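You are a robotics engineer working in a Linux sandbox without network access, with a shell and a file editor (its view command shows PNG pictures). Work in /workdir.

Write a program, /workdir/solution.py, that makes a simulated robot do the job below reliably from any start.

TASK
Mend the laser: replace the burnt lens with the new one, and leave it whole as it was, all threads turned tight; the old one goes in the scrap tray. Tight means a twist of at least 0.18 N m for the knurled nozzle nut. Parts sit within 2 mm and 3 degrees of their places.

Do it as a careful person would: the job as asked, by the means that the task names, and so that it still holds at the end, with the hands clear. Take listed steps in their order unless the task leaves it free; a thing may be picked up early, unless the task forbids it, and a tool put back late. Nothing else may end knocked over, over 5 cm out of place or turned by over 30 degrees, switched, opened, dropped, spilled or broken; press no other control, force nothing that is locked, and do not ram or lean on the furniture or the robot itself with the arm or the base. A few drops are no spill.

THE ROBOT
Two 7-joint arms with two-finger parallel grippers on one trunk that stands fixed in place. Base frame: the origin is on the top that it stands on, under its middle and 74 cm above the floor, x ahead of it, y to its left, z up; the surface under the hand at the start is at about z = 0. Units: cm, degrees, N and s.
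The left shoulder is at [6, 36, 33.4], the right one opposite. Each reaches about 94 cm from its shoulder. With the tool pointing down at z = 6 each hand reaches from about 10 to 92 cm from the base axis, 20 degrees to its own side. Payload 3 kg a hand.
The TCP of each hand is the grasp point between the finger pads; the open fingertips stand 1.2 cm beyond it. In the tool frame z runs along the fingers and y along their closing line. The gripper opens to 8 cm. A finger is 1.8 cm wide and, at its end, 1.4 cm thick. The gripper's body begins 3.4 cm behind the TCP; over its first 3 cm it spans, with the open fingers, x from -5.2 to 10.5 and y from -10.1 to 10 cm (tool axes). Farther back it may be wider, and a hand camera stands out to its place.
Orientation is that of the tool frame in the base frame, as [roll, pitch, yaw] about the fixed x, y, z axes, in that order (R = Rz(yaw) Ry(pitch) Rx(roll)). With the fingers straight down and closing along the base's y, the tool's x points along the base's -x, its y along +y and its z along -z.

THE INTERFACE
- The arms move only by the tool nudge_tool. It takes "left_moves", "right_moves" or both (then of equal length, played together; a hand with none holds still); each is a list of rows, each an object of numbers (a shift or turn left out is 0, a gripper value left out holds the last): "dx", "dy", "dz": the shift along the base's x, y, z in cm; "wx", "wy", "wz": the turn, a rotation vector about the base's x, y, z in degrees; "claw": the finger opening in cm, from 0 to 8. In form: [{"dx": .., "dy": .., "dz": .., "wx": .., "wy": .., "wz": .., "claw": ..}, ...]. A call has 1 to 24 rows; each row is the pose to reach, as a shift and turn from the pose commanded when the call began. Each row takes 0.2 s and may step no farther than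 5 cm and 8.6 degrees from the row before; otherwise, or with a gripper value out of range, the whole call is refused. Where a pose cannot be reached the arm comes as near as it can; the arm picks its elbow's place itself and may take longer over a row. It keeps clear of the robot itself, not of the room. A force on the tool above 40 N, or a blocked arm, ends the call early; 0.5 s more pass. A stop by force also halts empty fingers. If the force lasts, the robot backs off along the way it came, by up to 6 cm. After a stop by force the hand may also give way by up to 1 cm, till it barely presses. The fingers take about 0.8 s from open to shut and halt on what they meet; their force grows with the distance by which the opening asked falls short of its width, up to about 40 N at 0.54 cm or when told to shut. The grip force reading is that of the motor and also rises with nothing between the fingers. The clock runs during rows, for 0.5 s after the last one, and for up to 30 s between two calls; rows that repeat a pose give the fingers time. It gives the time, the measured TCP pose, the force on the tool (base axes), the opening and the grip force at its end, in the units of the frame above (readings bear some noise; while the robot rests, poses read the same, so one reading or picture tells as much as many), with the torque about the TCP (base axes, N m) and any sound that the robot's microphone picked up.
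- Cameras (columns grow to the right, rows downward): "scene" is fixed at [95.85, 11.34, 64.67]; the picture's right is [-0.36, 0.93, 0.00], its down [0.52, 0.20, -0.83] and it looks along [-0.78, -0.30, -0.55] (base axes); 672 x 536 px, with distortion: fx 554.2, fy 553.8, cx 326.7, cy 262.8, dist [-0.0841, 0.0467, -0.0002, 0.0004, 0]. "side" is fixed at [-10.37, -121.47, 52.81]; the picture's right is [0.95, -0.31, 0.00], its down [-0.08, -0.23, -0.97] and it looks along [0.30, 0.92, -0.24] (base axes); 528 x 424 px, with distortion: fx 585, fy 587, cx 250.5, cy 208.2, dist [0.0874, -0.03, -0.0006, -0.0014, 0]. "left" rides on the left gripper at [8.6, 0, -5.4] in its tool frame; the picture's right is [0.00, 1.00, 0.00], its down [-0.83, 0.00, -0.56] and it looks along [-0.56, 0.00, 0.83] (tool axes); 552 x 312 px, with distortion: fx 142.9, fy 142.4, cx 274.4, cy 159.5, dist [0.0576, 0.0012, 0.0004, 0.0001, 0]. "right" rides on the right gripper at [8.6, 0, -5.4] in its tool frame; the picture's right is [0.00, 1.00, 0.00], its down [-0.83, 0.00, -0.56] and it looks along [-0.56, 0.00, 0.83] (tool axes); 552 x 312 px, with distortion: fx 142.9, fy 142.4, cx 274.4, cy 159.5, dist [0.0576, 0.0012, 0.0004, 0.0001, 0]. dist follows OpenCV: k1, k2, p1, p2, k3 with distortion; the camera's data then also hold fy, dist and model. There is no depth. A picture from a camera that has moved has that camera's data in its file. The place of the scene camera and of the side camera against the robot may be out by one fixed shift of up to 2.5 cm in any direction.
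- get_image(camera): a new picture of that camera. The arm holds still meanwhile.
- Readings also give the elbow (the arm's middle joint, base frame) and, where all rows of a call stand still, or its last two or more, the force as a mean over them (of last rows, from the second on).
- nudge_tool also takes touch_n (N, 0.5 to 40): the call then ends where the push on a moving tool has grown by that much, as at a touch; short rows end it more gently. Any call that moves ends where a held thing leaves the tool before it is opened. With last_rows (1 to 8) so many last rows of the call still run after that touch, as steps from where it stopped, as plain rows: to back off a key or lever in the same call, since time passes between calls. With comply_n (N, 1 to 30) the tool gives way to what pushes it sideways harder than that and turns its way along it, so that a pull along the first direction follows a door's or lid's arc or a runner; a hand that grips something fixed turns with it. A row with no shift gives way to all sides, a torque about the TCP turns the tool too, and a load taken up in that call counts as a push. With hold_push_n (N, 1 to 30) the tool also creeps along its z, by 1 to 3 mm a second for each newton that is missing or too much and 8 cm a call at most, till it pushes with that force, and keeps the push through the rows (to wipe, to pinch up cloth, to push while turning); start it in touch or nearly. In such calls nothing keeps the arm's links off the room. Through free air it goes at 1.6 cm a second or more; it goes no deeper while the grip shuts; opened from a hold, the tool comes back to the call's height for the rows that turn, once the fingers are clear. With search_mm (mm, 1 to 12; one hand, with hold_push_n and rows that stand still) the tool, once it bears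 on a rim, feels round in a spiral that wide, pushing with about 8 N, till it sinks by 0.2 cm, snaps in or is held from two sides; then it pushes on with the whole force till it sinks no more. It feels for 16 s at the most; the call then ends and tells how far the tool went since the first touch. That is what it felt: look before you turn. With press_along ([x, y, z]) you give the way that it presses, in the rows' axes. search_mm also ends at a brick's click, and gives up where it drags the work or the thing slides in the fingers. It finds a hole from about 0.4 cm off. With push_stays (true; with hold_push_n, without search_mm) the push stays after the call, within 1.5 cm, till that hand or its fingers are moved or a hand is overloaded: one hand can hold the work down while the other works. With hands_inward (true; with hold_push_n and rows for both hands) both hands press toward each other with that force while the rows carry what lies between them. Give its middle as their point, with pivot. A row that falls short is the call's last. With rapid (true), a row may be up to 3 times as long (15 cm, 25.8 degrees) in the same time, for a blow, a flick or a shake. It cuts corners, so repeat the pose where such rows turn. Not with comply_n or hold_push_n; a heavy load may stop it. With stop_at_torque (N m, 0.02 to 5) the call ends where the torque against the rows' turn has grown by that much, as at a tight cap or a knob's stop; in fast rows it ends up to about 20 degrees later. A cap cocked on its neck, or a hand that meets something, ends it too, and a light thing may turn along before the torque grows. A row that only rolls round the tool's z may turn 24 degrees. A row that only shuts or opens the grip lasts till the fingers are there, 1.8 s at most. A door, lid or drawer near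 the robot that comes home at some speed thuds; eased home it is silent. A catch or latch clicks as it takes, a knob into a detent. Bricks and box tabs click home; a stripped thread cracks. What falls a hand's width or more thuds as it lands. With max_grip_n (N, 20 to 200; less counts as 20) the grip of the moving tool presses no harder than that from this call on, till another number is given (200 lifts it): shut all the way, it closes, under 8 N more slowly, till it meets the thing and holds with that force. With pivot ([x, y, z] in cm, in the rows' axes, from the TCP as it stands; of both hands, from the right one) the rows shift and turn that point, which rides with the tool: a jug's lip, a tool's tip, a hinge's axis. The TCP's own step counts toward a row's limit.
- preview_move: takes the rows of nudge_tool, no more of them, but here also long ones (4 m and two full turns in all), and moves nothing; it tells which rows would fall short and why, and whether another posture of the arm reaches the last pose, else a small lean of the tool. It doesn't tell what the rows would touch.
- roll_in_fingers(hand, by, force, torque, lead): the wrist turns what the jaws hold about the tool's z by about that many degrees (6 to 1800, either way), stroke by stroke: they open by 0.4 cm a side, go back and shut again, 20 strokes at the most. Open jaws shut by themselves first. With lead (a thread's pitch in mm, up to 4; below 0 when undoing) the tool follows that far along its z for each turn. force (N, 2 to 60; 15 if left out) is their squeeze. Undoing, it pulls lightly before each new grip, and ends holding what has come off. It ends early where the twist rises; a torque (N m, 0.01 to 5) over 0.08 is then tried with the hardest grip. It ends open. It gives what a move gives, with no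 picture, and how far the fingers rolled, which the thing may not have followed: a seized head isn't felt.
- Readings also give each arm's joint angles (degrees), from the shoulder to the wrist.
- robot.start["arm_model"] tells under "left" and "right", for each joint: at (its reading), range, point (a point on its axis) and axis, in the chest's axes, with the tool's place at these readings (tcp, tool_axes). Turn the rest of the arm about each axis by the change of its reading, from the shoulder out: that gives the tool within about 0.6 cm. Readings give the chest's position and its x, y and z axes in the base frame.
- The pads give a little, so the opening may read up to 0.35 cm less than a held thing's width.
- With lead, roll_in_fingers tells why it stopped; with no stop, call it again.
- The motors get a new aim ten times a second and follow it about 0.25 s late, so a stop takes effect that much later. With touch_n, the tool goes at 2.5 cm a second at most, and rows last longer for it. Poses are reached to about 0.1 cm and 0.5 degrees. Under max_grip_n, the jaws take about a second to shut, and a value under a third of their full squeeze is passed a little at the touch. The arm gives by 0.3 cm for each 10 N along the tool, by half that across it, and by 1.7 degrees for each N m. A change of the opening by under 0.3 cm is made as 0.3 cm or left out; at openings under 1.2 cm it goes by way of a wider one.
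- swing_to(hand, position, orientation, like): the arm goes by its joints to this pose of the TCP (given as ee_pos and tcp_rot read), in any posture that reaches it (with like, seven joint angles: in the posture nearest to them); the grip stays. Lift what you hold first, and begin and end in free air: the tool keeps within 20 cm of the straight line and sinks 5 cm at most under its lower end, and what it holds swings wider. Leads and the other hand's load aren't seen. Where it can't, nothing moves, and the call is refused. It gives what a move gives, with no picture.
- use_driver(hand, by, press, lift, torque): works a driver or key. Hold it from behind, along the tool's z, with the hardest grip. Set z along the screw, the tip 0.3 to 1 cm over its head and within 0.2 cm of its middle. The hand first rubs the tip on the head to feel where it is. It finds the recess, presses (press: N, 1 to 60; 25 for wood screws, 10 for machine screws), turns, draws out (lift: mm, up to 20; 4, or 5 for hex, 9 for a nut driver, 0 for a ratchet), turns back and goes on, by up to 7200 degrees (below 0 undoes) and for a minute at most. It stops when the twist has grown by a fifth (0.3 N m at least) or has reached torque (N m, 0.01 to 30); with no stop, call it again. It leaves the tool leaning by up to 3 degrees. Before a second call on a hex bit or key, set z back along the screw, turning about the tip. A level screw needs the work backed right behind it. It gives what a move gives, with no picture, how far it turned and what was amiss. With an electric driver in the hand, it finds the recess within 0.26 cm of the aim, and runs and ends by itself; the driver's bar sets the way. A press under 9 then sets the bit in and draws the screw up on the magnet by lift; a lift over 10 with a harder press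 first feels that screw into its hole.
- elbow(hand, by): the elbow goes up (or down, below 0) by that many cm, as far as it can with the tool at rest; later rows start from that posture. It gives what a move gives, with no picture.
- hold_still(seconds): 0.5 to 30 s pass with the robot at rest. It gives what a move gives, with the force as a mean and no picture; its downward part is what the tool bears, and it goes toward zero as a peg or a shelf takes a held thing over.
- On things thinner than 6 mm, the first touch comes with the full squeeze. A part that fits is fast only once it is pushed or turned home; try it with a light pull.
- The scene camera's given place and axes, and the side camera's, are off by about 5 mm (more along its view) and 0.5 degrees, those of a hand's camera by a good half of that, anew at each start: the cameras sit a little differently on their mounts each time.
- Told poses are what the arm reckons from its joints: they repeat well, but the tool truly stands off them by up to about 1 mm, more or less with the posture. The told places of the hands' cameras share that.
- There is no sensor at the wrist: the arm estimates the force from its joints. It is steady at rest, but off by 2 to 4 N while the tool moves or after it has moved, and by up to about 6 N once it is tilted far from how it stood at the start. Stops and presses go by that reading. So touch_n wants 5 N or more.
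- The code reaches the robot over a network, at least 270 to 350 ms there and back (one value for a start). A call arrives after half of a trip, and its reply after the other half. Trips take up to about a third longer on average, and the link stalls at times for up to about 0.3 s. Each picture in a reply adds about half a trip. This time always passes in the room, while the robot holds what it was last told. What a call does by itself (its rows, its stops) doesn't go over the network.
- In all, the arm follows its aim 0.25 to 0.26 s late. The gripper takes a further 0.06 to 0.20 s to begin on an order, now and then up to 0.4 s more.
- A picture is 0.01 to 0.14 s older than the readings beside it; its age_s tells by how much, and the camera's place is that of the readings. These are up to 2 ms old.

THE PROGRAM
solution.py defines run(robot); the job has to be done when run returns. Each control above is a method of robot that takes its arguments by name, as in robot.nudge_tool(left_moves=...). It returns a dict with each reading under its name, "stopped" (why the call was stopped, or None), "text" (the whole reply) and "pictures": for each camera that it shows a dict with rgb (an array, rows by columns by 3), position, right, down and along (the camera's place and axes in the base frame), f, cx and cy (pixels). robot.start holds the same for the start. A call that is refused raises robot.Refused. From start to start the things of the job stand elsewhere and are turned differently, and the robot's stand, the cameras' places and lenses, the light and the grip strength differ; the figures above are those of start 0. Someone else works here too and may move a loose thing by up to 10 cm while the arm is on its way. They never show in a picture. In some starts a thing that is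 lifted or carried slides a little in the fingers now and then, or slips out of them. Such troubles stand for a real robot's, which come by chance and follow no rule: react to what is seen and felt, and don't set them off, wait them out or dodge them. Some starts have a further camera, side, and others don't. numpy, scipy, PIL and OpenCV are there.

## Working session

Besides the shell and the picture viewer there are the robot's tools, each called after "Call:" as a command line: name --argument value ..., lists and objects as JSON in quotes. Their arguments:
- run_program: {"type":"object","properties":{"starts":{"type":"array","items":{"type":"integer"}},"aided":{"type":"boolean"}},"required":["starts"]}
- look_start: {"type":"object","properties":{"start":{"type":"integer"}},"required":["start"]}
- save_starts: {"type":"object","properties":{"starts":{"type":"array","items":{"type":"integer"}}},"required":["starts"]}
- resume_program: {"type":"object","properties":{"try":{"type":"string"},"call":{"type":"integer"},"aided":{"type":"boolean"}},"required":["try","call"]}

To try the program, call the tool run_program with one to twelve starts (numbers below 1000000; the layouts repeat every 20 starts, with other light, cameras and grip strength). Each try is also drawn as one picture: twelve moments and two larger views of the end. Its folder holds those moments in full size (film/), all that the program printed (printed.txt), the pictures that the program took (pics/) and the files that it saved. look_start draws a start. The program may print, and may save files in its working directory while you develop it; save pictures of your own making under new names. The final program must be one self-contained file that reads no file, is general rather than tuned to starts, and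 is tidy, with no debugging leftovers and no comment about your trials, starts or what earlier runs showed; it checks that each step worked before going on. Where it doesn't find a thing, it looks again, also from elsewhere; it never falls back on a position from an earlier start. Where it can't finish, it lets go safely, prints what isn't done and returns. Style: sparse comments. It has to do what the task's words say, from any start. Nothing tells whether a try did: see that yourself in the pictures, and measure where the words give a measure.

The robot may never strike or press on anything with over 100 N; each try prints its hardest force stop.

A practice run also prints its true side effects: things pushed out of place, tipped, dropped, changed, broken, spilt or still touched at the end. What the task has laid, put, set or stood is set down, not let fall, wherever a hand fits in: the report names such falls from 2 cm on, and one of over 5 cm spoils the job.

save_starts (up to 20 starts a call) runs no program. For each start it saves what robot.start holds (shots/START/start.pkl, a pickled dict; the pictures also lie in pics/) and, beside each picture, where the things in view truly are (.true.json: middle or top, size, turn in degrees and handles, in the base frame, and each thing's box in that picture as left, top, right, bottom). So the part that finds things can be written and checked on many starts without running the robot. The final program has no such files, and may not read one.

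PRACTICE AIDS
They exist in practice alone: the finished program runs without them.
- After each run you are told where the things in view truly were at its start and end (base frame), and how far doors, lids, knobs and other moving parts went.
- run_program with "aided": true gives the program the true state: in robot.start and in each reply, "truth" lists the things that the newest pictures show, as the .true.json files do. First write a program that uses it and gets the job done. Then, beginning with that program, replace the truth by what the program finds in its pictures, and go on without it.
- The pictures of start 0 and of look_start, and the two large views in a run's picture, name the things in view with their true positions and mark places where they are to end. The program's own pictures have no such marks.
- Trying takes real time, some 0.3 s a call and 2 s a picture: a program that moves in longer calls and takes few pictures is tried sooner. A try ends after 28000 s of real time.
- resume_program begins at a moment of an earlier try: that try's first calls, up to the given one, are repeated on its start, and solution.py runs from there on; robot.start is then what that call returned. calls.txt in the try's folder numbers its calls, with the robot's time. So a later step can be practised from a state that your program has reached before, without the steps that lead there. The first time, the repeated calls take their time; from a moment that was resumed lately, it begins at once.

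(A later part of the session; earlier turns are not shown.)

```bash
cd /workdir && ls && wc -l src/* && cat build.sh ed.py && cat src/a_head.py src/b_shapes.py
```

```text
build.sh
dev.py
e1.py
e2.py
e3.py
e4.py
e5.py
e6.py
e7.py
e8.py
ed.py
ik.py
lib0.py
mont.py
pics
runs
shots
solution.py
src
start0
t1.py
t2.py
tab.py
v
vis0.py
x1.py
x2.py
x3.py
x4.py
x5.py
x6.py
   90 src/a_head.py
  141 src/b_shapes.py
  239 src/c_vision.py
   62 src/d_room.py
  236 src/e_arm.py
  730 src/f_job.py
   73 src/z_debug.py
 1571 total
#!/bin/bash
cd /workdir
if [ "$1" = final ]; then cat src/[a-f]_*.py > solution.py; else cat src/[a-f]_*.py src/z_debug.py $1 > solution.py; fi
python3 -c "import ast;ast.parse(open('solution.py').read())" && python3 -c "import solution" && rm -f log.txt calls.pkl
def sub(f,a,b,c=1):
    f={'a':'src/a_head.py','b':'src/b_shapes.py','c':'src/c_vision.py','d':'src/d_room.py','e':'src/e_arm.py','f':'src/f_job.py','z':'src/z_debug.py'}.get(f,f)
    s=open(f).read(); assert s.count(a)>=1,(f,a)
    if c==1: assert s.count(a)==1,('many',f,a)
    open(f,'w').write(s.replace(a,b))
"""Replace the burnt lens of the laser head: take it apart, swap the lens, rebuild it, tighten it.

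Lengths are in cm, angles in degrees; poses are 4x4 matrices in the base frame.
"""
from collections import namedtuple
from contextlib import suppress
from itertools import chain, islice

import cv2
import numpy as np
from scipy import ndimage
from scipy.spatial.transform import Rotation

inv, norm = np.linalg.inv, np.linalg.norm

# The laser head, measured from the middle of its foot.
LENS_Z, RING_Z, PLATE_Z, NUT_Z = 6.0, 7.3, 9.0, 9.8
STUD_YS, STUD_TOP = (-5.5, 5.5), 11.2
PITCH, THREAD_DEPTH = 0.1, 0.63
TRAY_FLOOR = 0.4

ABOVE_NOZZLE = 11.85  # the lowest TCP at a nut that keeps the palm off the nozzle's tip
NUT_OPENING = 3.25  # any wider, and a finger brushes the nozzle as the wrist rolls
MIN_LEAN = -22  # any farther, and the hand's camera meets the table
TIGHT = 0.2  # N m

ALL_EDGES = "top bottom sides"


# ---------------------------------------------------------------- poses

def pose(xyz=(0, 0, 0), turn=(0, 0, 0)):
    T = np.eye(4)
    T[:3, :3] = Rotation.from_rotvec(turn, degrees=True).as_matrix()
    T[:3, 3] = xyz
    return T


def upright(xyz, yaw=0.0):
    return pose(xyz, (0, 0, yaw))


def tool_pose(xyz, yaw, lean=0.0):
    """Fingers down. At yaw 0 they close along y, with the camera on the -x side."""
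    return upright(xyz, yaw) @ pose(turn=(0, 180 + lean, 0))


def raised(T, dz):
    return pose((0, 0, dz)) @ T


def apply(T, points):
    return np.asarray(points, float) @ T[:3, :3].T + T[:3, 3]


def turn_between(A, B):
    return Rotation.from_matrix(B[:3, :3] @ A[:3, :3].T).as_rotvec(degrees=True)


def yaw_of(T):
    return np.degrees(np.arctan2(-T[0, 1], T[1, 1]))


def tilt_of(T):
    return np.degrees(np.arccos(np.clip(T[2, 2], -1, 1)))


def righting_lean(held):
    """The tool's lean at which a thing with this pose in the tool frame stands upright."""
    return np.degrees(np.arctan2(held[0, 2], -held[2, 2]))


def alike(A, B):
    return norm((A - B)[:3, 3]) < 3 and norm(turn_between(A, B)) < 11 + 14 * (abs(A[2, 2] - B[2, 2]) < 0.01)


def wrap(angle):
    return (angle + 180) % 360 - 180


def grid(xs, ys, zs):
    axes = np.meshgrid(xs, ys, zs, indexing="ij")
    return np.stack(axes, -1).reshape(-1, 3).astype(float)


def circle(r, z, n=16, y=0.0):
    a = np.arange(n) * 2 * np.pi / n
    return np.c_[r * np.cos(a), y + r * np.sin(a), np.full(n, z)]


# ---------------------------------------------------------------- shapes

class Solid:
    def contains(self, P, grow=0.0):
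        return self.overshoot(P).max(-1) < grow

    def distance(self, P):
        q = self.overshoot(P)
        return norm(np.maximum(q, 0), axis=-1) + np.minimum(q.max(-1), 0)


class Box(Solid):
    def __init__(self, lo, hi, edges="top"):
        self.lo, self.hi, self.edges = np.minimum(lo, hi), np.maximum(lo, hi), edges

    def overshoot(self, P):
        return np.maximum(self.lo - P, P - self.hi)

    def skin(self, spacing):
        P = grid(*(np.linspace(a, b, int((b - a) / spacing) + 2) for a, b in zip(self.lo, self.hi)))
        return P[~self.contains(P, -0.01)]

    def outline(self, eye, edges):
        """Points and tangents along the rims."""
        for z in [self.hi[2]] * ("top" in edges) + [self.lo[2]] * ("bottom" in edges):
            for k in (0, 1):
                along = np.arange(self.lo[k] + 0.4, self.hi[k] - 0.3, 0.3)
                for side in (self.lo, self.hi):
                    P = np.tile([side[0], side[1], z], (len(along), 1)).astype(float)
                    P[:, k] = along
                    yield P, np.tile(np.eye(3)[k], (len(along), 1))


class Round(Solid):
    """An upright cylinder or cone, with an optional bore."""

    def __init__(self, z0, z1, r0, r1=None, y=0.0, bore=0.0, edges=ALL_EDGES):
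        self.z0, self.z1, self.r0, self.r1 = z0, z1, r0, r0 if r1 is None else r1
        self.y, self.bore, self.edges = y, bore, edges
        self.lo, self.hi = np.array([-r0, y - r0, z0]), np.array([r0, y + r0, z1])

    def radius(self, z):
        return np.interp(z, (self.z0, self.z1), (self.r0, self.r1))

    def overshoot(self, P):
        z = P[..., 2]
        return np.stack([np.hypot(P[..., 0], P[..., 1] - self.y) - self.radius(z),
                         np.maximum(self.z0 - z, z - self.z1)], -1)

    def skin(self, spacing):
        return np.vstack([circle(self.radius(z), z, int(6.3 * self.r0 / spacing) + 6, self.y)
                          for z in np.linspace(self.z0, self.z1, int((self.z1 - self.z0) / spacing) + 2)])

    def outline(self, eye, edges):
        rims = [(self.r1, self.z1), (self.bore, self.z1)] * ("top" in edges)
        rims += [(self.r0, self.z0), (self.bore, self.z0)] * ("bottom" in edges)
        for r, z in rims:
            if r:
                P = circle(r, z, int(14 + 24 * r), self.y)
                yield P, np.c_[self.y - P[:, 1], P[:, 0], np.zeros(len(P))] / r
        slope = (self.r1 - self.r0) / (self.z1 - self.z0)
        cos = (self.r0 + slope * (eye[2] - self.z0)) / np.hypot(eye[0], eye[1] - self.y)
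        if "sides" in edges and abs(cos) < 0.9:
            h = np.arange(0.2, self.z1 - self.z0 - 0.1, 0.2)[:, None]
            for a in np.arctan2(eye[1] - self.y, eye[0]) + np.arccos(cos) * np.array([1, -1]):
                out = np.array([np.cos(a), np.sin(a), 0])
                up = slope * out + (0, 0, 1)
                yield self.r0 * out + (0, self.y, self.z0) + h * up, np.tile(up, (len(h), 1))


def skin(solids, spacing=1.2):
    return np.vstack([solid.skin(spacing) for solid in solids])


def distance_to(things, points):
    """The signed distance of points from things given as (kind, pose)."""
    return np.min([solid.distance(apply(inv(T), points)) for kind, T in things for solid in kind.solids], 0)


class Kind:
    """A kind of thing: its solids and its look as (colour, points).

    A loose part is gripped by its waist, with the TCP at grip_z when it stands. Its look is given
    about the waist, and tilts are the ways in which it may come to lie.
    """

    def __init__(self, solids, look, width=0.0, waist=0.0, grip_z=0.0, tilts=(0,)):
        self.solids, self.look, self.width = solids, look, width
        self.waist, self.grip_z, self.tilts = waist, grip_z, tilts
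        self.height = max(s.hi[2] for s in solids)
        self.round = all(isinstance(s, Round) for s in solids)


def patch(colour, inner, outer):
    return [(colour, circle(inner, 0.3, 8)), ("not " + colour, circle(outer, 0, 12))]


NUT = Kind([Round(0, 0.65, 0.75, edges=""), Round(0.65, 1.62, 1.28, edges="bottom sides"),
            Round(1.4, 1.62, 1.24, bore=0.35, edges="top")],
           patch("black", 0.7, 2.2), 2.6, 1.1, 1.6, (0, 44, 90, 180))
RING = Kind([Round(0, 0.6, 2.05, bore=1.5, edges=""), Round(0.6, 1.7, 2.6, bore=1.5)],
            patch("blue", 2.05, 3.8), 5.2, 1.15, 2.0, (0, 45, 90, 180))
CELL = [Round(0, 1.9, 2.6, bore=2.1, edges="top sides")]
LENS = Kind(CELL, patch("glass", 1.2, 3.2), 5.2, 0.95, 1.97, (0, 30, 90))
BURNT = Kind(CELL, patch("soot", 1.2, 3.6), 5.2, 0.95, 1.97, (0, 30, 90))
PLATE = Kind([Box((-2.7, -6.9, 0), (2.7, 6.9, 0.8)), Round(0.8, 3.1, 1.57, edges="sides"),
              Round(3.1, 6.03, 1.57, 0.63, edges="top sides")],
             patch("copper", 0.8, 4.0), 3.2, 2.6, 2.9, (0, 112))
TRAY = Kind([Box((5.1 * s, -6.5, 0), (5.5 * s, 6.5, 2.8)) for s in (-1, 1)]
            + [Box((-5.5, 6.1 * s, 0), (5.5, 6.5 * s, 2.8)) for s in (-1, 1)]
            + [Box((-5.5, -6.5, 0), (5.5, 6.5, TRAY_FLOOR), "")],
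            [("red", grid((-4.6, -2, 2, 4.6), (-5.6, -2, 2, 5.6), 2.6)),
             ("table", np.r_[grid((-6.8, 6.8), (-5, 0, 5), 2), grid((-4, 0, 4), (-7.8, 7.8), 2)])])
BODY = Kind([Box((-6, -10, 0), (6, 10, 0.8)), Box((-4, -7, 0), (4, 7, 6), ""),
             Box((-3.2, -8.2, 0), (3.2, 8.2, 4), ""), Box((4, -1.9, 0), (11.7, 1.9, 5.2), ""),
             Round(6, 6.6, 3.25, edges="")]
            + [Round(6, STUD_TOP, 0.5, y=y, edges="") for y in STUD_YS], [])
HEAD = Kind(BODY.solids + [Round(6, 9, 2.6, edges="")],
            [("copper", circle(0.7, 12.5, 8)),
             ("dim", np.vstack([circle(0.8, 11.4, 8, y) for y in STUD_YS])),
             ("steel", grid((-2.1, 2.1), (-3.6, -2.6, 2.6, 3.6), 9.8)),
             ("steel", grid((-5.3, 5.3), (-9.3, 9.3), 0.8)),
             ("yellow", grid((10.4, 11), (-0.4, 0.4), 3.6))])
PLATE_PLACE = pose((0, 0, PLATE_Z))
NUT_PLACES = [pose((0, y, NUT_Z)) for y in STUD_YS]
WHOLE_HEAD = [(HEAD, np.eye(4)), (PLATE, PLATE_PLACE)] + [(NUT, p) for p in NUT_PLACES]


def fingers(opening):
    y = opening / 2
    return [box for s in (-1, 1) for box in (
        Box((-0.95, s * (y - 0.05), -1.0), (0.95, s * (y + 1.45), 1.2)),
        Box((-1.05, s * (y + 0.3), -2.0), (1.05, s * (y + 2.2), -0.4)),
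        Box((-1.1, s * (y + 0.3), -3.4), (1.1, s * (y + 2.7), -1.6)))]


PALM = [Box((-3.2, -10.2, -12), (3.2, 10.2, -3.4)), Box((-5.3, -2.2, -9), (0, 2.2, -4.5))]
HAND_CAMERA = [Box((6.8, -1.8, -9), (11, 1.8, -4.5)), Box((3, -1, -12), (9, 1, -7))]
HAND_SKIN = np.r_[skin(PALM + HAND_CAMERA), skin([Round(-30, -12, 6.5)], 3)]
```

```bash
cd /workdir && cat src/c_vision.py src/d_room.py
```

```text
# ---------------------------------------------------------------- seeing

def ramp(v, zero, one):
    return np.clip((v - zero) / (one - zero), 0, 1)


def camera_pose(picture):
    T = np.eye(4)
    T[:3] = np.array([picture[k] for k in ("right", "down", "along", "position")]).T
    return T


class Camera:
    """A hand camera: its told place on the tool, the error of that, and the table's colour in it."""

    def __init__(self, mount):
        self.mount = mount
        self.error = np.zeros(6)
        self.table = None


class View:
    def __init__(self, picture, camera, opening):
        self.camera, self.opening = camera, opening
        self.told = camera_pose(picture)
        self.tool = self.told @ inv(camera.mount)
        self.focal = np.array([picture["f"], picture.get("fy", picture["f"])])
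        self.centre = np.array([picture["cx"], picture["cy"]])
        self.dist = picture.get("dist", np.zeros(5))
        self.rgb = cv2.GaussianBlur(picture["rgb"].astype(np.float32), (0, 0), 0.7)
        self.size = np.array(self.rgb.shape[1::-1])
        self.open = self._unhidden()
        self.colours = self._colours()

    def frame(self):
        return self.told @ pose(self.camera.error[:3], self.camera.error[3:])

    def project(self, points):
        c = apply(inv(self.frame()), points)
        x, y = np.moveaxis(c[..., :2] / np.maximum(c[..., 2:], 1e-3), -1, 0).clip(-4, 4)
        k1, k2, p1, p2, k3 = self.dist
        r2 = x * x + y * y
        g = 1 + r2 * (k1 + r2 * (k2 + r2 * k3))
        u = x * g + 2 * p1 * x * y + p2 * (r2 + 2 * x * x)
        v = y * g + 2 * p2 * x * y + p1 * (r2 + 2 * y * y)
        return np.where(c[..., 2:] > 0.5, np.stack([u, v], -1) * self.focal + self.centre, -99)

    def sample(self, image, points):
        """The image's values at these points, and which of them are in sight."""
        uv = np.rint(self.project(points)).astype(int)
        u, v = np.moveaxis(np.clip(uv, 0, self.size - 1), -1, 0)
        return image[v, u], self.open[v, u]

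    def _unhidden(self):
        mask = np.zeros(self.rgb.shape[:2], np.uint8)
        mask[3:int(0.87 * self.size[1]), 3:-3] = 1
        for box in fingers(self.opening):
            corners = self.project(apply(self.tool, grid(*zip(box.lo, box.hi))))
            cv2.fillConvexPoly(mask, cv2.convexHull(np.rint(corners).astype(np.int32)), 0)
        return cv2.erode(mask, np.ones((5, 5), np.uint8)) > 0

    def _colours(self):
        """Soft colour classes, taken relative to the table top."""
        log = np.log(self.rgb + 6)
        f = np.dstack([log[..., 0] - log[..., 1], log[..., 2] - log[..., 1], log[..., 1]])
        if self.camera.table is None:
            values, seen = self.sample(f, grid(np.arange(5, 50, 1.5), np.arange(-35, 35, 1.5), 0))
            close = norm(values[seen, None, :2] - values[seen, :2], axis=-1) < 0.08
            self.camera.table = np.median(values[seen][close[close.sum(1).argmax()]], axis=0)
        alike = self.open & (norm((f - self.camera.table)[..., :2], axis=-1) < 0.13)
        table = np.median(f[alike], axis=0) if alike.mean() > 0.05 else self.camera.table
        red, blue, light = np.moveaxis(f - table, -1, 0)
        grey = ramp(red, 0.08, 0.2) * ramp(red, 0.8, 0.6) * ramp(abs(blue + 0.02), 0.28, 0.18)
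        colours = {
            "table": ramp(abs(red), 0.19, 0.11) * ramp(abs(blue), 0.13, 0.07)
            * ramp(light, -1.2, -0.8) * ramp(light, 0.45, 0.3),
            "steel": grey * ramp(light, -0.45, -0.05),
            "dim": ramp(light, 0.1, -0.5),
            "black": ramp(light, -0.45, -0.8) * ramp(red, 0.6, 0.45) * ramp(blue, 0.3, 0.18),
            "glass": ramp(blue - 0.15 * red, 0.04, 0.1) * ramp(blue, 0.4, 0.25) * ramp(light, -0.7, -0.4),
            "soot": ramp(red, 0.3, 0.4) * ramp(red, 1.0, 0.8) * ramp(blue, -0.035, -0.08)
            * ramp(light, 0.3, 0.0),
            "blue": ramp(blue, 0.25, 0.45),
            "red": ramp(red, 0.9, 1.2) * ramp(blue, -0.3, -0.15),
            "copper": ramp(red, 0.35, 0.5) * ramp(blue, -0.1, -0.22) * ramp(blue, -0.9, -0.7),
            "yellow": ramp(blue, -0.2, -0.5),
        }
        return {**colours, **{"not " + name: 1 - image for name, image in colours.items()}}

    def nearest_edges(self, uv, normal, reach):
        """Offsets along the normals to the most telling edge, and its weight."""
        steps = np.arange(-reach - 1, reach + 1.01, 0.5)
        at = (uv[:, None] + steps[:, None] * normal[:, None]).astype(np.float32)
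        profile = cv2.remap(self.rgb, at[..., 0], at[..., 1], cv2.INTER_CUBIC,
                            borderMode=cv2.BORDER_REPLICATE)
        g = norm(profile[:, 2:] - profile[:, :-2], axis=-1)
        peaks = (g[:, 1:-1] >= g[:, :-2]) & (g[:, 1:-1] > g[:, 2:])
        merit = peaks * np.sqrt(g[:, 1:-1]) * np.exp(-(steps[2:-2] / reach) ** 2)
        k, rows = merit.argmax(1), np.arange(len(uv))
        a, b, c = g[rows, k], g[rows, k + 1], g[rows, k + 2]
        offset = steps[k + 2] + 0.25 * (c - a) / np.maximum(2 * b - a - c, 1e-3)
        return offset.clip(-reach, reach), peaks[rows, k] * ramp(b, 3, 20)


def likeness(views, look, centres, yaw=0.0):
    """How well the pictures match a look placed at each centre, from 0 to 1."""
    scores = []
    for colour, points in look:
        P = centres[:, None] + apply(upright((0, 0, 0), yaw), points)
        total, count = 0.0, 0.0
        for view in views:
            values, seen = view.sample(view.colours[colour], P)
            total, count = total + (values * seen).mean(1), count + seen.mean(1)
        scores.append(total / np.maximum(count, 0.75))
    return np.prod(np.array(scores) + 0.02, axis=0) ** (1 / len(scores))


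def search(views, kind, around, radius):
    """The best upright pose of the head or the tray near a point, and its likeness."""
    offsets = np.arange(-radius, radius + 0.01, 0.4)
    centres = grid(around[0] + offsets, around[1] + offsets, 0)
    colour, points = kind.look[0]
    centres = centres[np.argsort(-likeness(views, [(colour, points[::2])], centres))[:1200]]
    turns = np.arange(0, 360, 4)
    scores = np.array([likeness(views, kind.look, centres, yaw) for yaw in turns])
    i, j = np.nonzero(scores >= scores.max() - 0.02)
    best = np.unravel_index(scores.argmax(), scores.shape)
    near = (norm(centres[j] - centres[best[1]], axis=1) < 2) & (abs(i - best[0]) < 4)
    return upright(centres[j[near]].mean(0), turns[i[near]].mean()), scores.max()


def patches(views, kind, centres):
    """Where among centres a part of this kind seems to lie, the likeliest place first."""
    scores = likeness(views, kind.look, centres) if views else np.zeros(0)
    while scores.max(initial=0) > 0.45:
        apart = norm(centres - centres[scores.argmax()], axis=1)
        yield centres[(apart < 1.5) & (scores > scores.max() - 0.05)].mean(0)
        scores[apart < 4] = 0


def visible_outline(view, pieces, T, others):
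    """Outline points and tangents, in the frame T, of pieces given as (kind, pose in T)."""
    eye = view.frame()[:3, 3]
    points, tangents = [], []
    for kind, place in pieces:
        fallen = tilt_of(T @ place) > 25
        for solid in kind.solids:
            for P, D in solid.outline(apply(inv(T @ place), eye), ALL_EDGES if fallen else solid.edges):
                points.append(apply(place, P))
                tangents.append(D @ place[:3, :3].T)
    points, tangents = np.vstack(points), np.vstack(tangents)
    P = apply(T, points)
    seen = view.sample(view.open, P)[1]
    rays = (eye - P) / norm(eye - P, axis=1, keepdims=True)
    marched = P[:, None] + np.r_[0.15:2:0.15, 2:18:0.4][:, None] * rays[:, None]
    for kind, place in [(k, T @ p) for k, p in pieces] + list(others):
        Q = apply(inv(place), marched)
        lo, hi = Q.min(0), Q.max(0)
        for solid in kind.solids:
            steps = np.all((hi > solid.lo) & (lo < solid.hi), axis=1)
            seen &= ~solid.contains(Q[:, steps], -0.02).any(1)
    return points[seen], tangents[seen]


Fit = namedtuple("Fit", "pose support")
ON_TABLE, LOOSE = (1, 1, 1e-3, 1e-3, 1e-3, 10), (1, 1, 1, 20, 20, 20)


def fit(views, pieces, start, slack=ON_TABLE, others=(), calibrate=False, reaches=(5, 3, 2, 1.5, 1.5)):
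    """Move a model until its outline lies on the pictures' edges.

    slack gives the expected error of start along and about its own axes. With calibrate the
    camera's mounting error is solved for as well.
    """
    camera = views[0].camera
    spread = np.r_[slack, (0.3, 0.3, 0.3, 0.4, 0.4, 0.4) if calibrate else ()]
    x = np.r_[np.zeros(6), camera.error if calibrate else ()]

    def placed(x):
        if calibrate:
            camera.error = x[6:]
        return start @ pose(x[:3], x[3:6])

    for reach in reaches:
        T, matches = placed(x), []
        for view in views:
            P, D = visible_outline(view, pieces, T, others)
            if len(P):
                uv = view.project(apply(T, P))
                normal = (view.project(apply(T, P + 0.02 * D)) - uv)[:, ::-1] * (1, -1)
                normal /= norm(normal, axis=1, keepdims=True) + 1e-9
                offset, weight = view.nearest_edges(uv, normal, reach)
                matches.append((view, P, normal, uv + offset[:, None] * normal, weight))
        if sum(len(m[1]) for m in matches) < 12:
            return Fit(start, 0.0)
        weight = np.concatenate([m[4] for m in matches])

        def misses(x):
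            T = placed(x)
            return np.concatenate([((view.project(apply(T, P)) - edge) * normal).sum(1)
                                   for view, P, normal, edge, _ in matches])

        r = misses(x)
        J = np.array([misses(x + 1e-3 * e) - r for e in np.eye(len(x))]).T / 1e-3
        step = np.zeros(len(x))
        for _ in range(8):
            w = weight / (1 + ((r + J @ step) / (0.3 * reach)) ** 2)
            H = J.T @ (J * w[:, None]) + np.diag(spread ** -2.0)
            step = -np.linalg.solve(H, J.T @ (w * r) + x / spread ** 2)
        x = x + step
    return Fit(placed(x), np.mean((abs(misses(x)) < 0.8) & (weight > 0.1)))


def fit_lying(views, kind, centre, things):
    """The pose of a part that lies near centre, any way up, on the table or on things."""
    points = skin(kind.solids, 0.5)

    def attempt(place, start, slack, **options):
        frame, support = fit(views, [(kind, place)], start, slack, **options)
        P = apply(frame @ place, points)
        gap = min(P[:, 2].min(), distance_to(things, P).min())
        merit = support - 0.6 * np.clip(abs(gap) - 0.2, 0, 0.5) + 0.08 * (slack is ON_TABLE)
        return merit, support, place, frame, slack

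    rough = []
    for tilt in kind.tilts:
        place = pose(turn=(0, tilt, 0)) @ pose((0, 0, -kind.waist))
        lying = np.r_[centre[:2], -apply(place, points)[:, 2].min()]
        symmetric = kind.round and tilt % 180 == 0
        starts = [(centre + (0, 0, dz), LOOSE) for dz in ((-1, 0, 1) if symmetric else (0,))]
        starts += [(lying, ON_TABLE)] * bool(centre[2] < 5)
        for yaw in [0] if symmetric else np.arange(0, 360, 45 if kind.round else 22.5):
            rough += [attempt(place, upright(at, yaw), slack, reaches=(7, 5, 3, 2)) for at, slack in starts]
    fine = [attempt(*a[2:], others=things, reaches=(3, 2, 1.5, 1.5))
            for a in sorted(rough, key=lambda a: a[0])[-6:]]
    _, support, place, frame, _ = max(fine, key=lambda a: a[0])
    return Fit(frame @ place, support)


# ---------------------------------------------------------------- free space

class Room:
    """Where the table is bare, and how far any point is from the things on it."""

    CELL, FAR, TALLEST = 0.5, 3.0, 27.0
    CORNER, SHAPE = np.array([-15.0, -75.0, 0.0]), (180, 256, 68)
    LEFT_LIMIT = 52.0  # a wall may stand just beyond the left shoulder

    def __init__(self):
        self.bare = np.zeros(self.SHAPE[:2], bool)
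        self.axes = [c + self.CELL * np.arange(n) for c, n in zip(self.CORNER, self.SHAPE)]
        self.leeway = None
        self.distance = self.wary_distance = np.broadcast_to(self.axes[2] - self.TALLEST, self.SHAPE)

    def note(self, view):
        floor = grid(self.axes[0], self.axes[1], 0)
        table, seen = view.sample(view.colours["table"], floor)
        eye = view.frame()[:3, 3]
        steep = norm(floor[:, :2] - eye[:2], axis=1) < 2.2 * eye[2]
        self.bare |= ((table > 0.5) & seen & steep).reshape(self.bare.shape)

    def build(self, things, explained):
        """things are obstacles; whatever else hides the table, explained aside, is taken as a mound.

        The wary map gives sheer sides to the broad mounds ahead of the robot.
        """
        known = np.full(self.SHAPE, self.FAR, np.float32)
        covered = np.zeros(self.SHAPE[:2], bool)
        for (kind, T), in_the_way in [(t, True) for t in things] + [(t, False) for t in explained]:
            P = apply(T, skin(kind.solids))
            near = [np.nonzero((a > lo - self.FAR) & (a < hi + self.FAR))[0]
                    for a, lo, hi in zip(self.axes, P.min(0), P.max(0))]
            d = distance_to([(kind, T)], grid(*(a[i] for a, i in zip(self.axes, near))))
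            d = d.reshape([len(i) for i in near])
            covered[np.ix_(*near[:2])] |= (d < 0.2).any(2)
            if in_the_way:
                known[np.ix_(*near)] = np.minimum(known[np.ix_(*near)], d)
        spread = ndimage.distance_transform_edt
        level = self.bare | (spread(~covered) * self.CELL < 1.6)
        labels = ndimage.label(ndimage.binary_opening(level, iterations=2))[0]
        unknown = ndimage.binary_opening(labels != np.bincount(labels.ravel())[1:].argmax() + 1)
        self.leeway = (spread(~unknown) - spread(unknown)) * self.CELL
        x, y, z = np.ix_(*self.axes)
        s = self.leeway[..., None]
        mounds = np.maximum(np.maximum(s, z - self.TALLEST), (z - 2.5 + 1.8 * s) / np.hypot(1, 1.8))
        self.distance = np.minimum(np.minimum(known, mounds), self.LEFT_LIMIT - y)
        blocks = np.maximum(spread((s > -5) | (x < 20)) * self.CELL - 6.5, z - self.TALLEST)
        self.wary_distance = np.minimum(self.distance, blocks)

    def lookup(self, field, points):
        index = np.moveaxis((points - self.CORNER) / self.CELL, -1, 0)[:field.ndim]
        return ndimage.map_coordinates(field, index, order=1, mode="nearest")

    def clearance(self, points, wary=False):
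        """The least distance over the last axis of points."""
        return self.lookup(self.wary_distance if wary else self.distance, points).min(-1)

    def deep_in_mound(self, points):
        return self.lookup(self.leeway, points) < -3.5
```

```bash
cd /workdir && cat src/e_arm.py
```

```text
# ---------------------------------------------------------------- arms

class Mishap(Exception):
    """A step went wrong in a way that another attempt may mend."""


class GiveUp(Exception):
    pass


class Arm:
    REST = {"left": (62, 28, 48), "right": (40, -62, 42)}
    EASY_TWIST = {"left": 12, "right": 0}  # of the upper arm; keeps the left elbow off the wall
    STROKE, ROLL_STEP = 285.0, 23.9

    def __init__(self, robot, side, readings):
        self.robot, self.side, self.readings = robot, side, readings
        model = robot.start["arm_model"][side]
        self.base = np.array(model["point"][0][:2]) + robot.start["chest position"][:2]
        self.wrist_range = model["range"][6]
        self.wrist_sign = -np.sign(np.dot(model["axis"][6], model["tool_axes"][2]))
        self.bias, self.bias_samples, self.idle_torques = np.zeros(3), [], []
        self.camera = Camera(inv(self.tool) @ camera_pose(robot.start["pictures"][side]))
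        self.part = self.held = self.width = self.stopped = None

    def reading(self, name):
        return self.readings[f"{self.side}_{name}"]

    @property
    def tool(self):
        turn = Rotation.from_euler("xyz", self.reading("tcp_rot"), degrees=True)
        return pose(self.bias + self.reading("ee_pos"), turn.as_rotvec(degrees=True))

    @property
    def opening(self):
        return self.reading("grip_width")

    def holding(self):
        return self.part is not None and abs(self.opening - self.width) < 0.5

    def holds_squarely(self):
        """Whether the fingers close across the waist of the part, at right angles to its axis."""
        return abs(self.held[1, 2]) < 0.27 and abs(self.width - self.part.kind.width) < 0.35

    def holds_upright(self):
        return self.holds_squarely() and tilt_of(self.held) > 174 and norm(self.held[:2, 3]) < 0.5

    def call(self, name, **arguments):
        reply = getattr(self.robot, name)(**arguments)
        self.readings.update(reply)
        self.stopped = reply["stopped"]
        if self.part and not self.holding():
            raise Mishap(f"the {self.part.name} slipped")

    def nudge(self, rows, **options):
        self.call("nudge_tool", **{f"{self.side}_moves": rows}, **options)

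    def look(self):
        picture = self.robot.get_image(camera=self.side)["pictures"][self.side]
        self.learn_bias(np.array(picture["position"]))
        return View(picture, self.camera, self.opening)

    def learn_bias(self, eye):
        """Split the camera's told place into its mount and a steady bias of the pose readings."""
        self.bias_samples.append(np.c_[np.eye(3), self.tool[:3, :3], eye - self.reading("ee_pos")])
        rows = np.vstack(self.bias_samples + [0.1 * np.eye(3, 7)])
        x = np.linalg.lstsq(rows[:, :6], rows[:, 6], rcond=None)[0]
        self.bias, self.camera.mount[:3, 3] = x[:3], x[3:]

    def close(self):
        self.nudge([{"claw": 0}], max_grip_n=200)

    def open(self, width):
        self.part = self.held = None
        self.nudge([{"claw": width}])

    def spread(self, width):
        if abs(self.opening - width) > 0.3:
            self.open(width)

    def straighten(self):
        """Undo, with the tool at rest, the twist that turning the hand leaves in the upper arm."""
        for _ in range(5):
            like = np.array(self.reading("joint angles"))
            twist = like[2] - self.EASY_TWIST[self.side]
            if abs(twist) < 15:
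                return
            like[[0, 2]] += np.clip(twist, -30, 30) * np.array([1, -1])
            try:
                self.call("swing_to", hand=self.side, position=self.tool[:3, 3].tolist(),
                          orientation=list(self.reading("tcp_rot")), like=like.tolist())
            except self.robot.Refused:
                return

    def radius(self, points):
        return norm(np.asarray(points)[..., :2] - self.base, axis=-1)

    def bearing(self, point):
        return np.degrees(np.arctan2(point[1] - self.base[1], point[0] - self.base[0]))

    def within_reach(self, point):
        """The nearest point on the same bearing where the elbow stays ahead of the shoulder."""
        least = np.interp(point[2], (8, 20, 30, 40), (32, 39, 45, 48))
        radius = self.radius(point)
        return np.r_[self.base + (point[:2] - self.base) * np.clip(radius, least, 70) / radius, point[2]]

    def wrist_turn(self, goal):
        """The turn about the vertical that leads to goal, and the wrist's room to spare there."""
        turn = wrap(yaw_of(goal) - yaw_of(self.tool)) + np.array([0, -360, 360])
        swing = wrap(self.bearing(goal[:3, 3]) - self.bearing(self.tool[:3, 3]))
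        angle = self.reading("joint angles")[6] + self.wrist_sign * (turn - swing)
        spare = np.minimum(angle - self.wrist_range[0], self.wrist_range[1] - angle)
        return turn[spare.argmax()], spare.max()

    def line(self, goal, step, start=None, turn_step=8.0):
        """Poses on the way to goal, which runs evenly in radius, bearing and height."""
        start = self.tool if start is None else start
        yaw = wrap(yaw_of(goal) - yaw_of(start))
        if abs(yaw) > 10:
            yaw = self.wrist_turn(goal)[0] - self.wrist_turn(start)[0]
        rest = turn_between(start, upright((0, 0, 0), -yaw) @ goal)
        a, b = (np.array([self.radius(T[:3, 3]), np.radians(self.bearing(T[:3, 3])), T[2, 3]])
                for T in (start, goal))
        length = norm((b - a) * (1, max(a[0], b[0]), 1))
        n = int(max(length / step, (abs(yaw) + norm(rest)) / turn_step)) + 1
        poses = []
        for f in np.arange(1, n + 1) / n:
            radius, angle, height = a + f * (b - a)
            T = upright((0, 0, 0), f * yaw) @ pose(turn=f * rest) @ start
            T[:3, 3] = np.r_[self.base + radius * np.array([np.cos(angle), np.sin(angle)]), height]
            poses.append(T)
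        return poses

    @staticmethod
    def rows(start, poses):
        rows, last = [], np.zeros(3)
        for T in poses:
            turn = turn_between(start, T)
            other_way = turn * (1 - 360 / max(norm(turn), 1e-6))
            last = min(turn, other_way, key=lambda t: norm(t - last))
            values = np.r_[T[:3, 3] - start[:3, 3], last].tolist()
            rows.append(dict(zip(("dx", "dy", "dz", "wx", "wy", "wz"), values)))
        return rows

    def can_follow(self, waypoints):
        poses = [self.tool]
        for T in waypoints:
            poses += self.line(T, 15, poses[-1], 60)
        reply = self.robot.preview_move(**{f"{self.side}_moves": self.rows(poses[0], poses[1:25])})
        return "fall short" not in reply["text"]

    def slide(self, goal, step=4.0, **options):
        """Go straight toward goal, as far as nothing stops the hand."""
        poses = [self.tool] + self.line(goal, step) + [goal] * (1 + (step > 1))
        for i in range(0, len(poses) - 1, 20):
            self.nudge(self.rows(poses[i], poses[i + 1:i + 21]), **options)
            if self.stopped:
                return

    def miss(self, goal):
        return norm(goal[:3, 3] - self.tool[:3, 3]) + 0.1 * norm(turn_between(self.tool, goal))

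    def move(self, goal, step=4.0, **options):
        for _ in range(2):
            self.slide(goal, step, **options)
            if self.miss(goal) < 0.5:
                return
        raise Mishap(f"the {self.side} hand was held up on its way")

    def fly(self, goal):
        """Move through free air, minding the posture on the way."""
        for T in self.line(goal, 45, turn_step=125):
            self.move(T, 3.0 if self.part else 4.5)
            self.straighten()

    def settle(self, goal, within=0.04):
        for _ in range(4):
            self.slide(goal, 0.5)
            error = self.tool[:3, 3] - goal[:3, 3]
            if norm(error[:2]) < within and norm(turn_between(self.tool, goal)) < 0.5:
                return

    def lower(self, goal, force=6.0, beyond=0.25):
        """Go down gently until something carries the load; gives the height left above goal."""
        for push in (force, force + 3):
            self.slide(raised(goal, -beyond), 0.15, touch_n=push)
            gap = self.tool[2, 3] - goal[2, 3]
            if gap < 0.12:
                break
        return gap

    def feel_in(self, goal, within_mm):
        self.nudge([{"dz": 0}] * 3, hold_push_n=8, search_mm=within_mm, press_along=[0, 0, -1])
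        return self.tool[2, 3] - goal[2, 3]

    @staticmethod
    def roll_rows(angle, rise=0.0, step=ROLL_STEP):
        n = int(abs(angle) / step) + 1
        return [{"wz": float(angle * k / n), "dz": float(rise * k / n)} for k in range(1, n + 1)]

    def roll(self, angle):
        self.nudge(self.roll_rows(angle))

    def swivel(self, angle):
        """Roll in free air."""
        self.roll(angle)
        self.straighten()

    def wind_up_angle(self, way):
        """The roll to where a whole stroke (way 1: anticlockwise from above) can begin."""
        centred = self.wrist_sign * (np.mean(self.wrist_range) - self.reading("joint angles")[6])
        return centred - way * self.STROKE / 2

    def stroke(self, angle, step=ROLL_STEP, **options):
        """Turn a gripped nut along its thread."""
        self.nudge(self.roll_rows(angle, PITCH * angle / 360, step), **options)

    def twist(self):
        """The torque against a clockwise turn, over what the wrist lately read at ease."""
        return self.reading("wrist_torque")[2] - np.mean(self.idle_torques[-4:])

    def regrip(self, way, height):
        """Let go of the nut, wind the wrist up and take the nut again at this height."""
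        rows = self.roll_rows(self.wind_up_angle(way), height - self.tool[2, 3])
        self.part = self.held = None
        self.nudge([{"claw": NUT_OPENING}] + rows + [{**rows[-1], "claw": 0}], max_grip_n=200)
        if abs(self.opening - NUT.width) > 0.4:
            raise Mishap("the fingers missed the nut")
        self.idle_torques.append(self.reading("wrist_torque")[2])

    def pulls_free(self, distance):
        start = self.tool
        self.slide(raised(start, distance), 0.15, touch_n=7)
        return self.tool[2, 3] - start[2, 3] > 0.75 * distance
```

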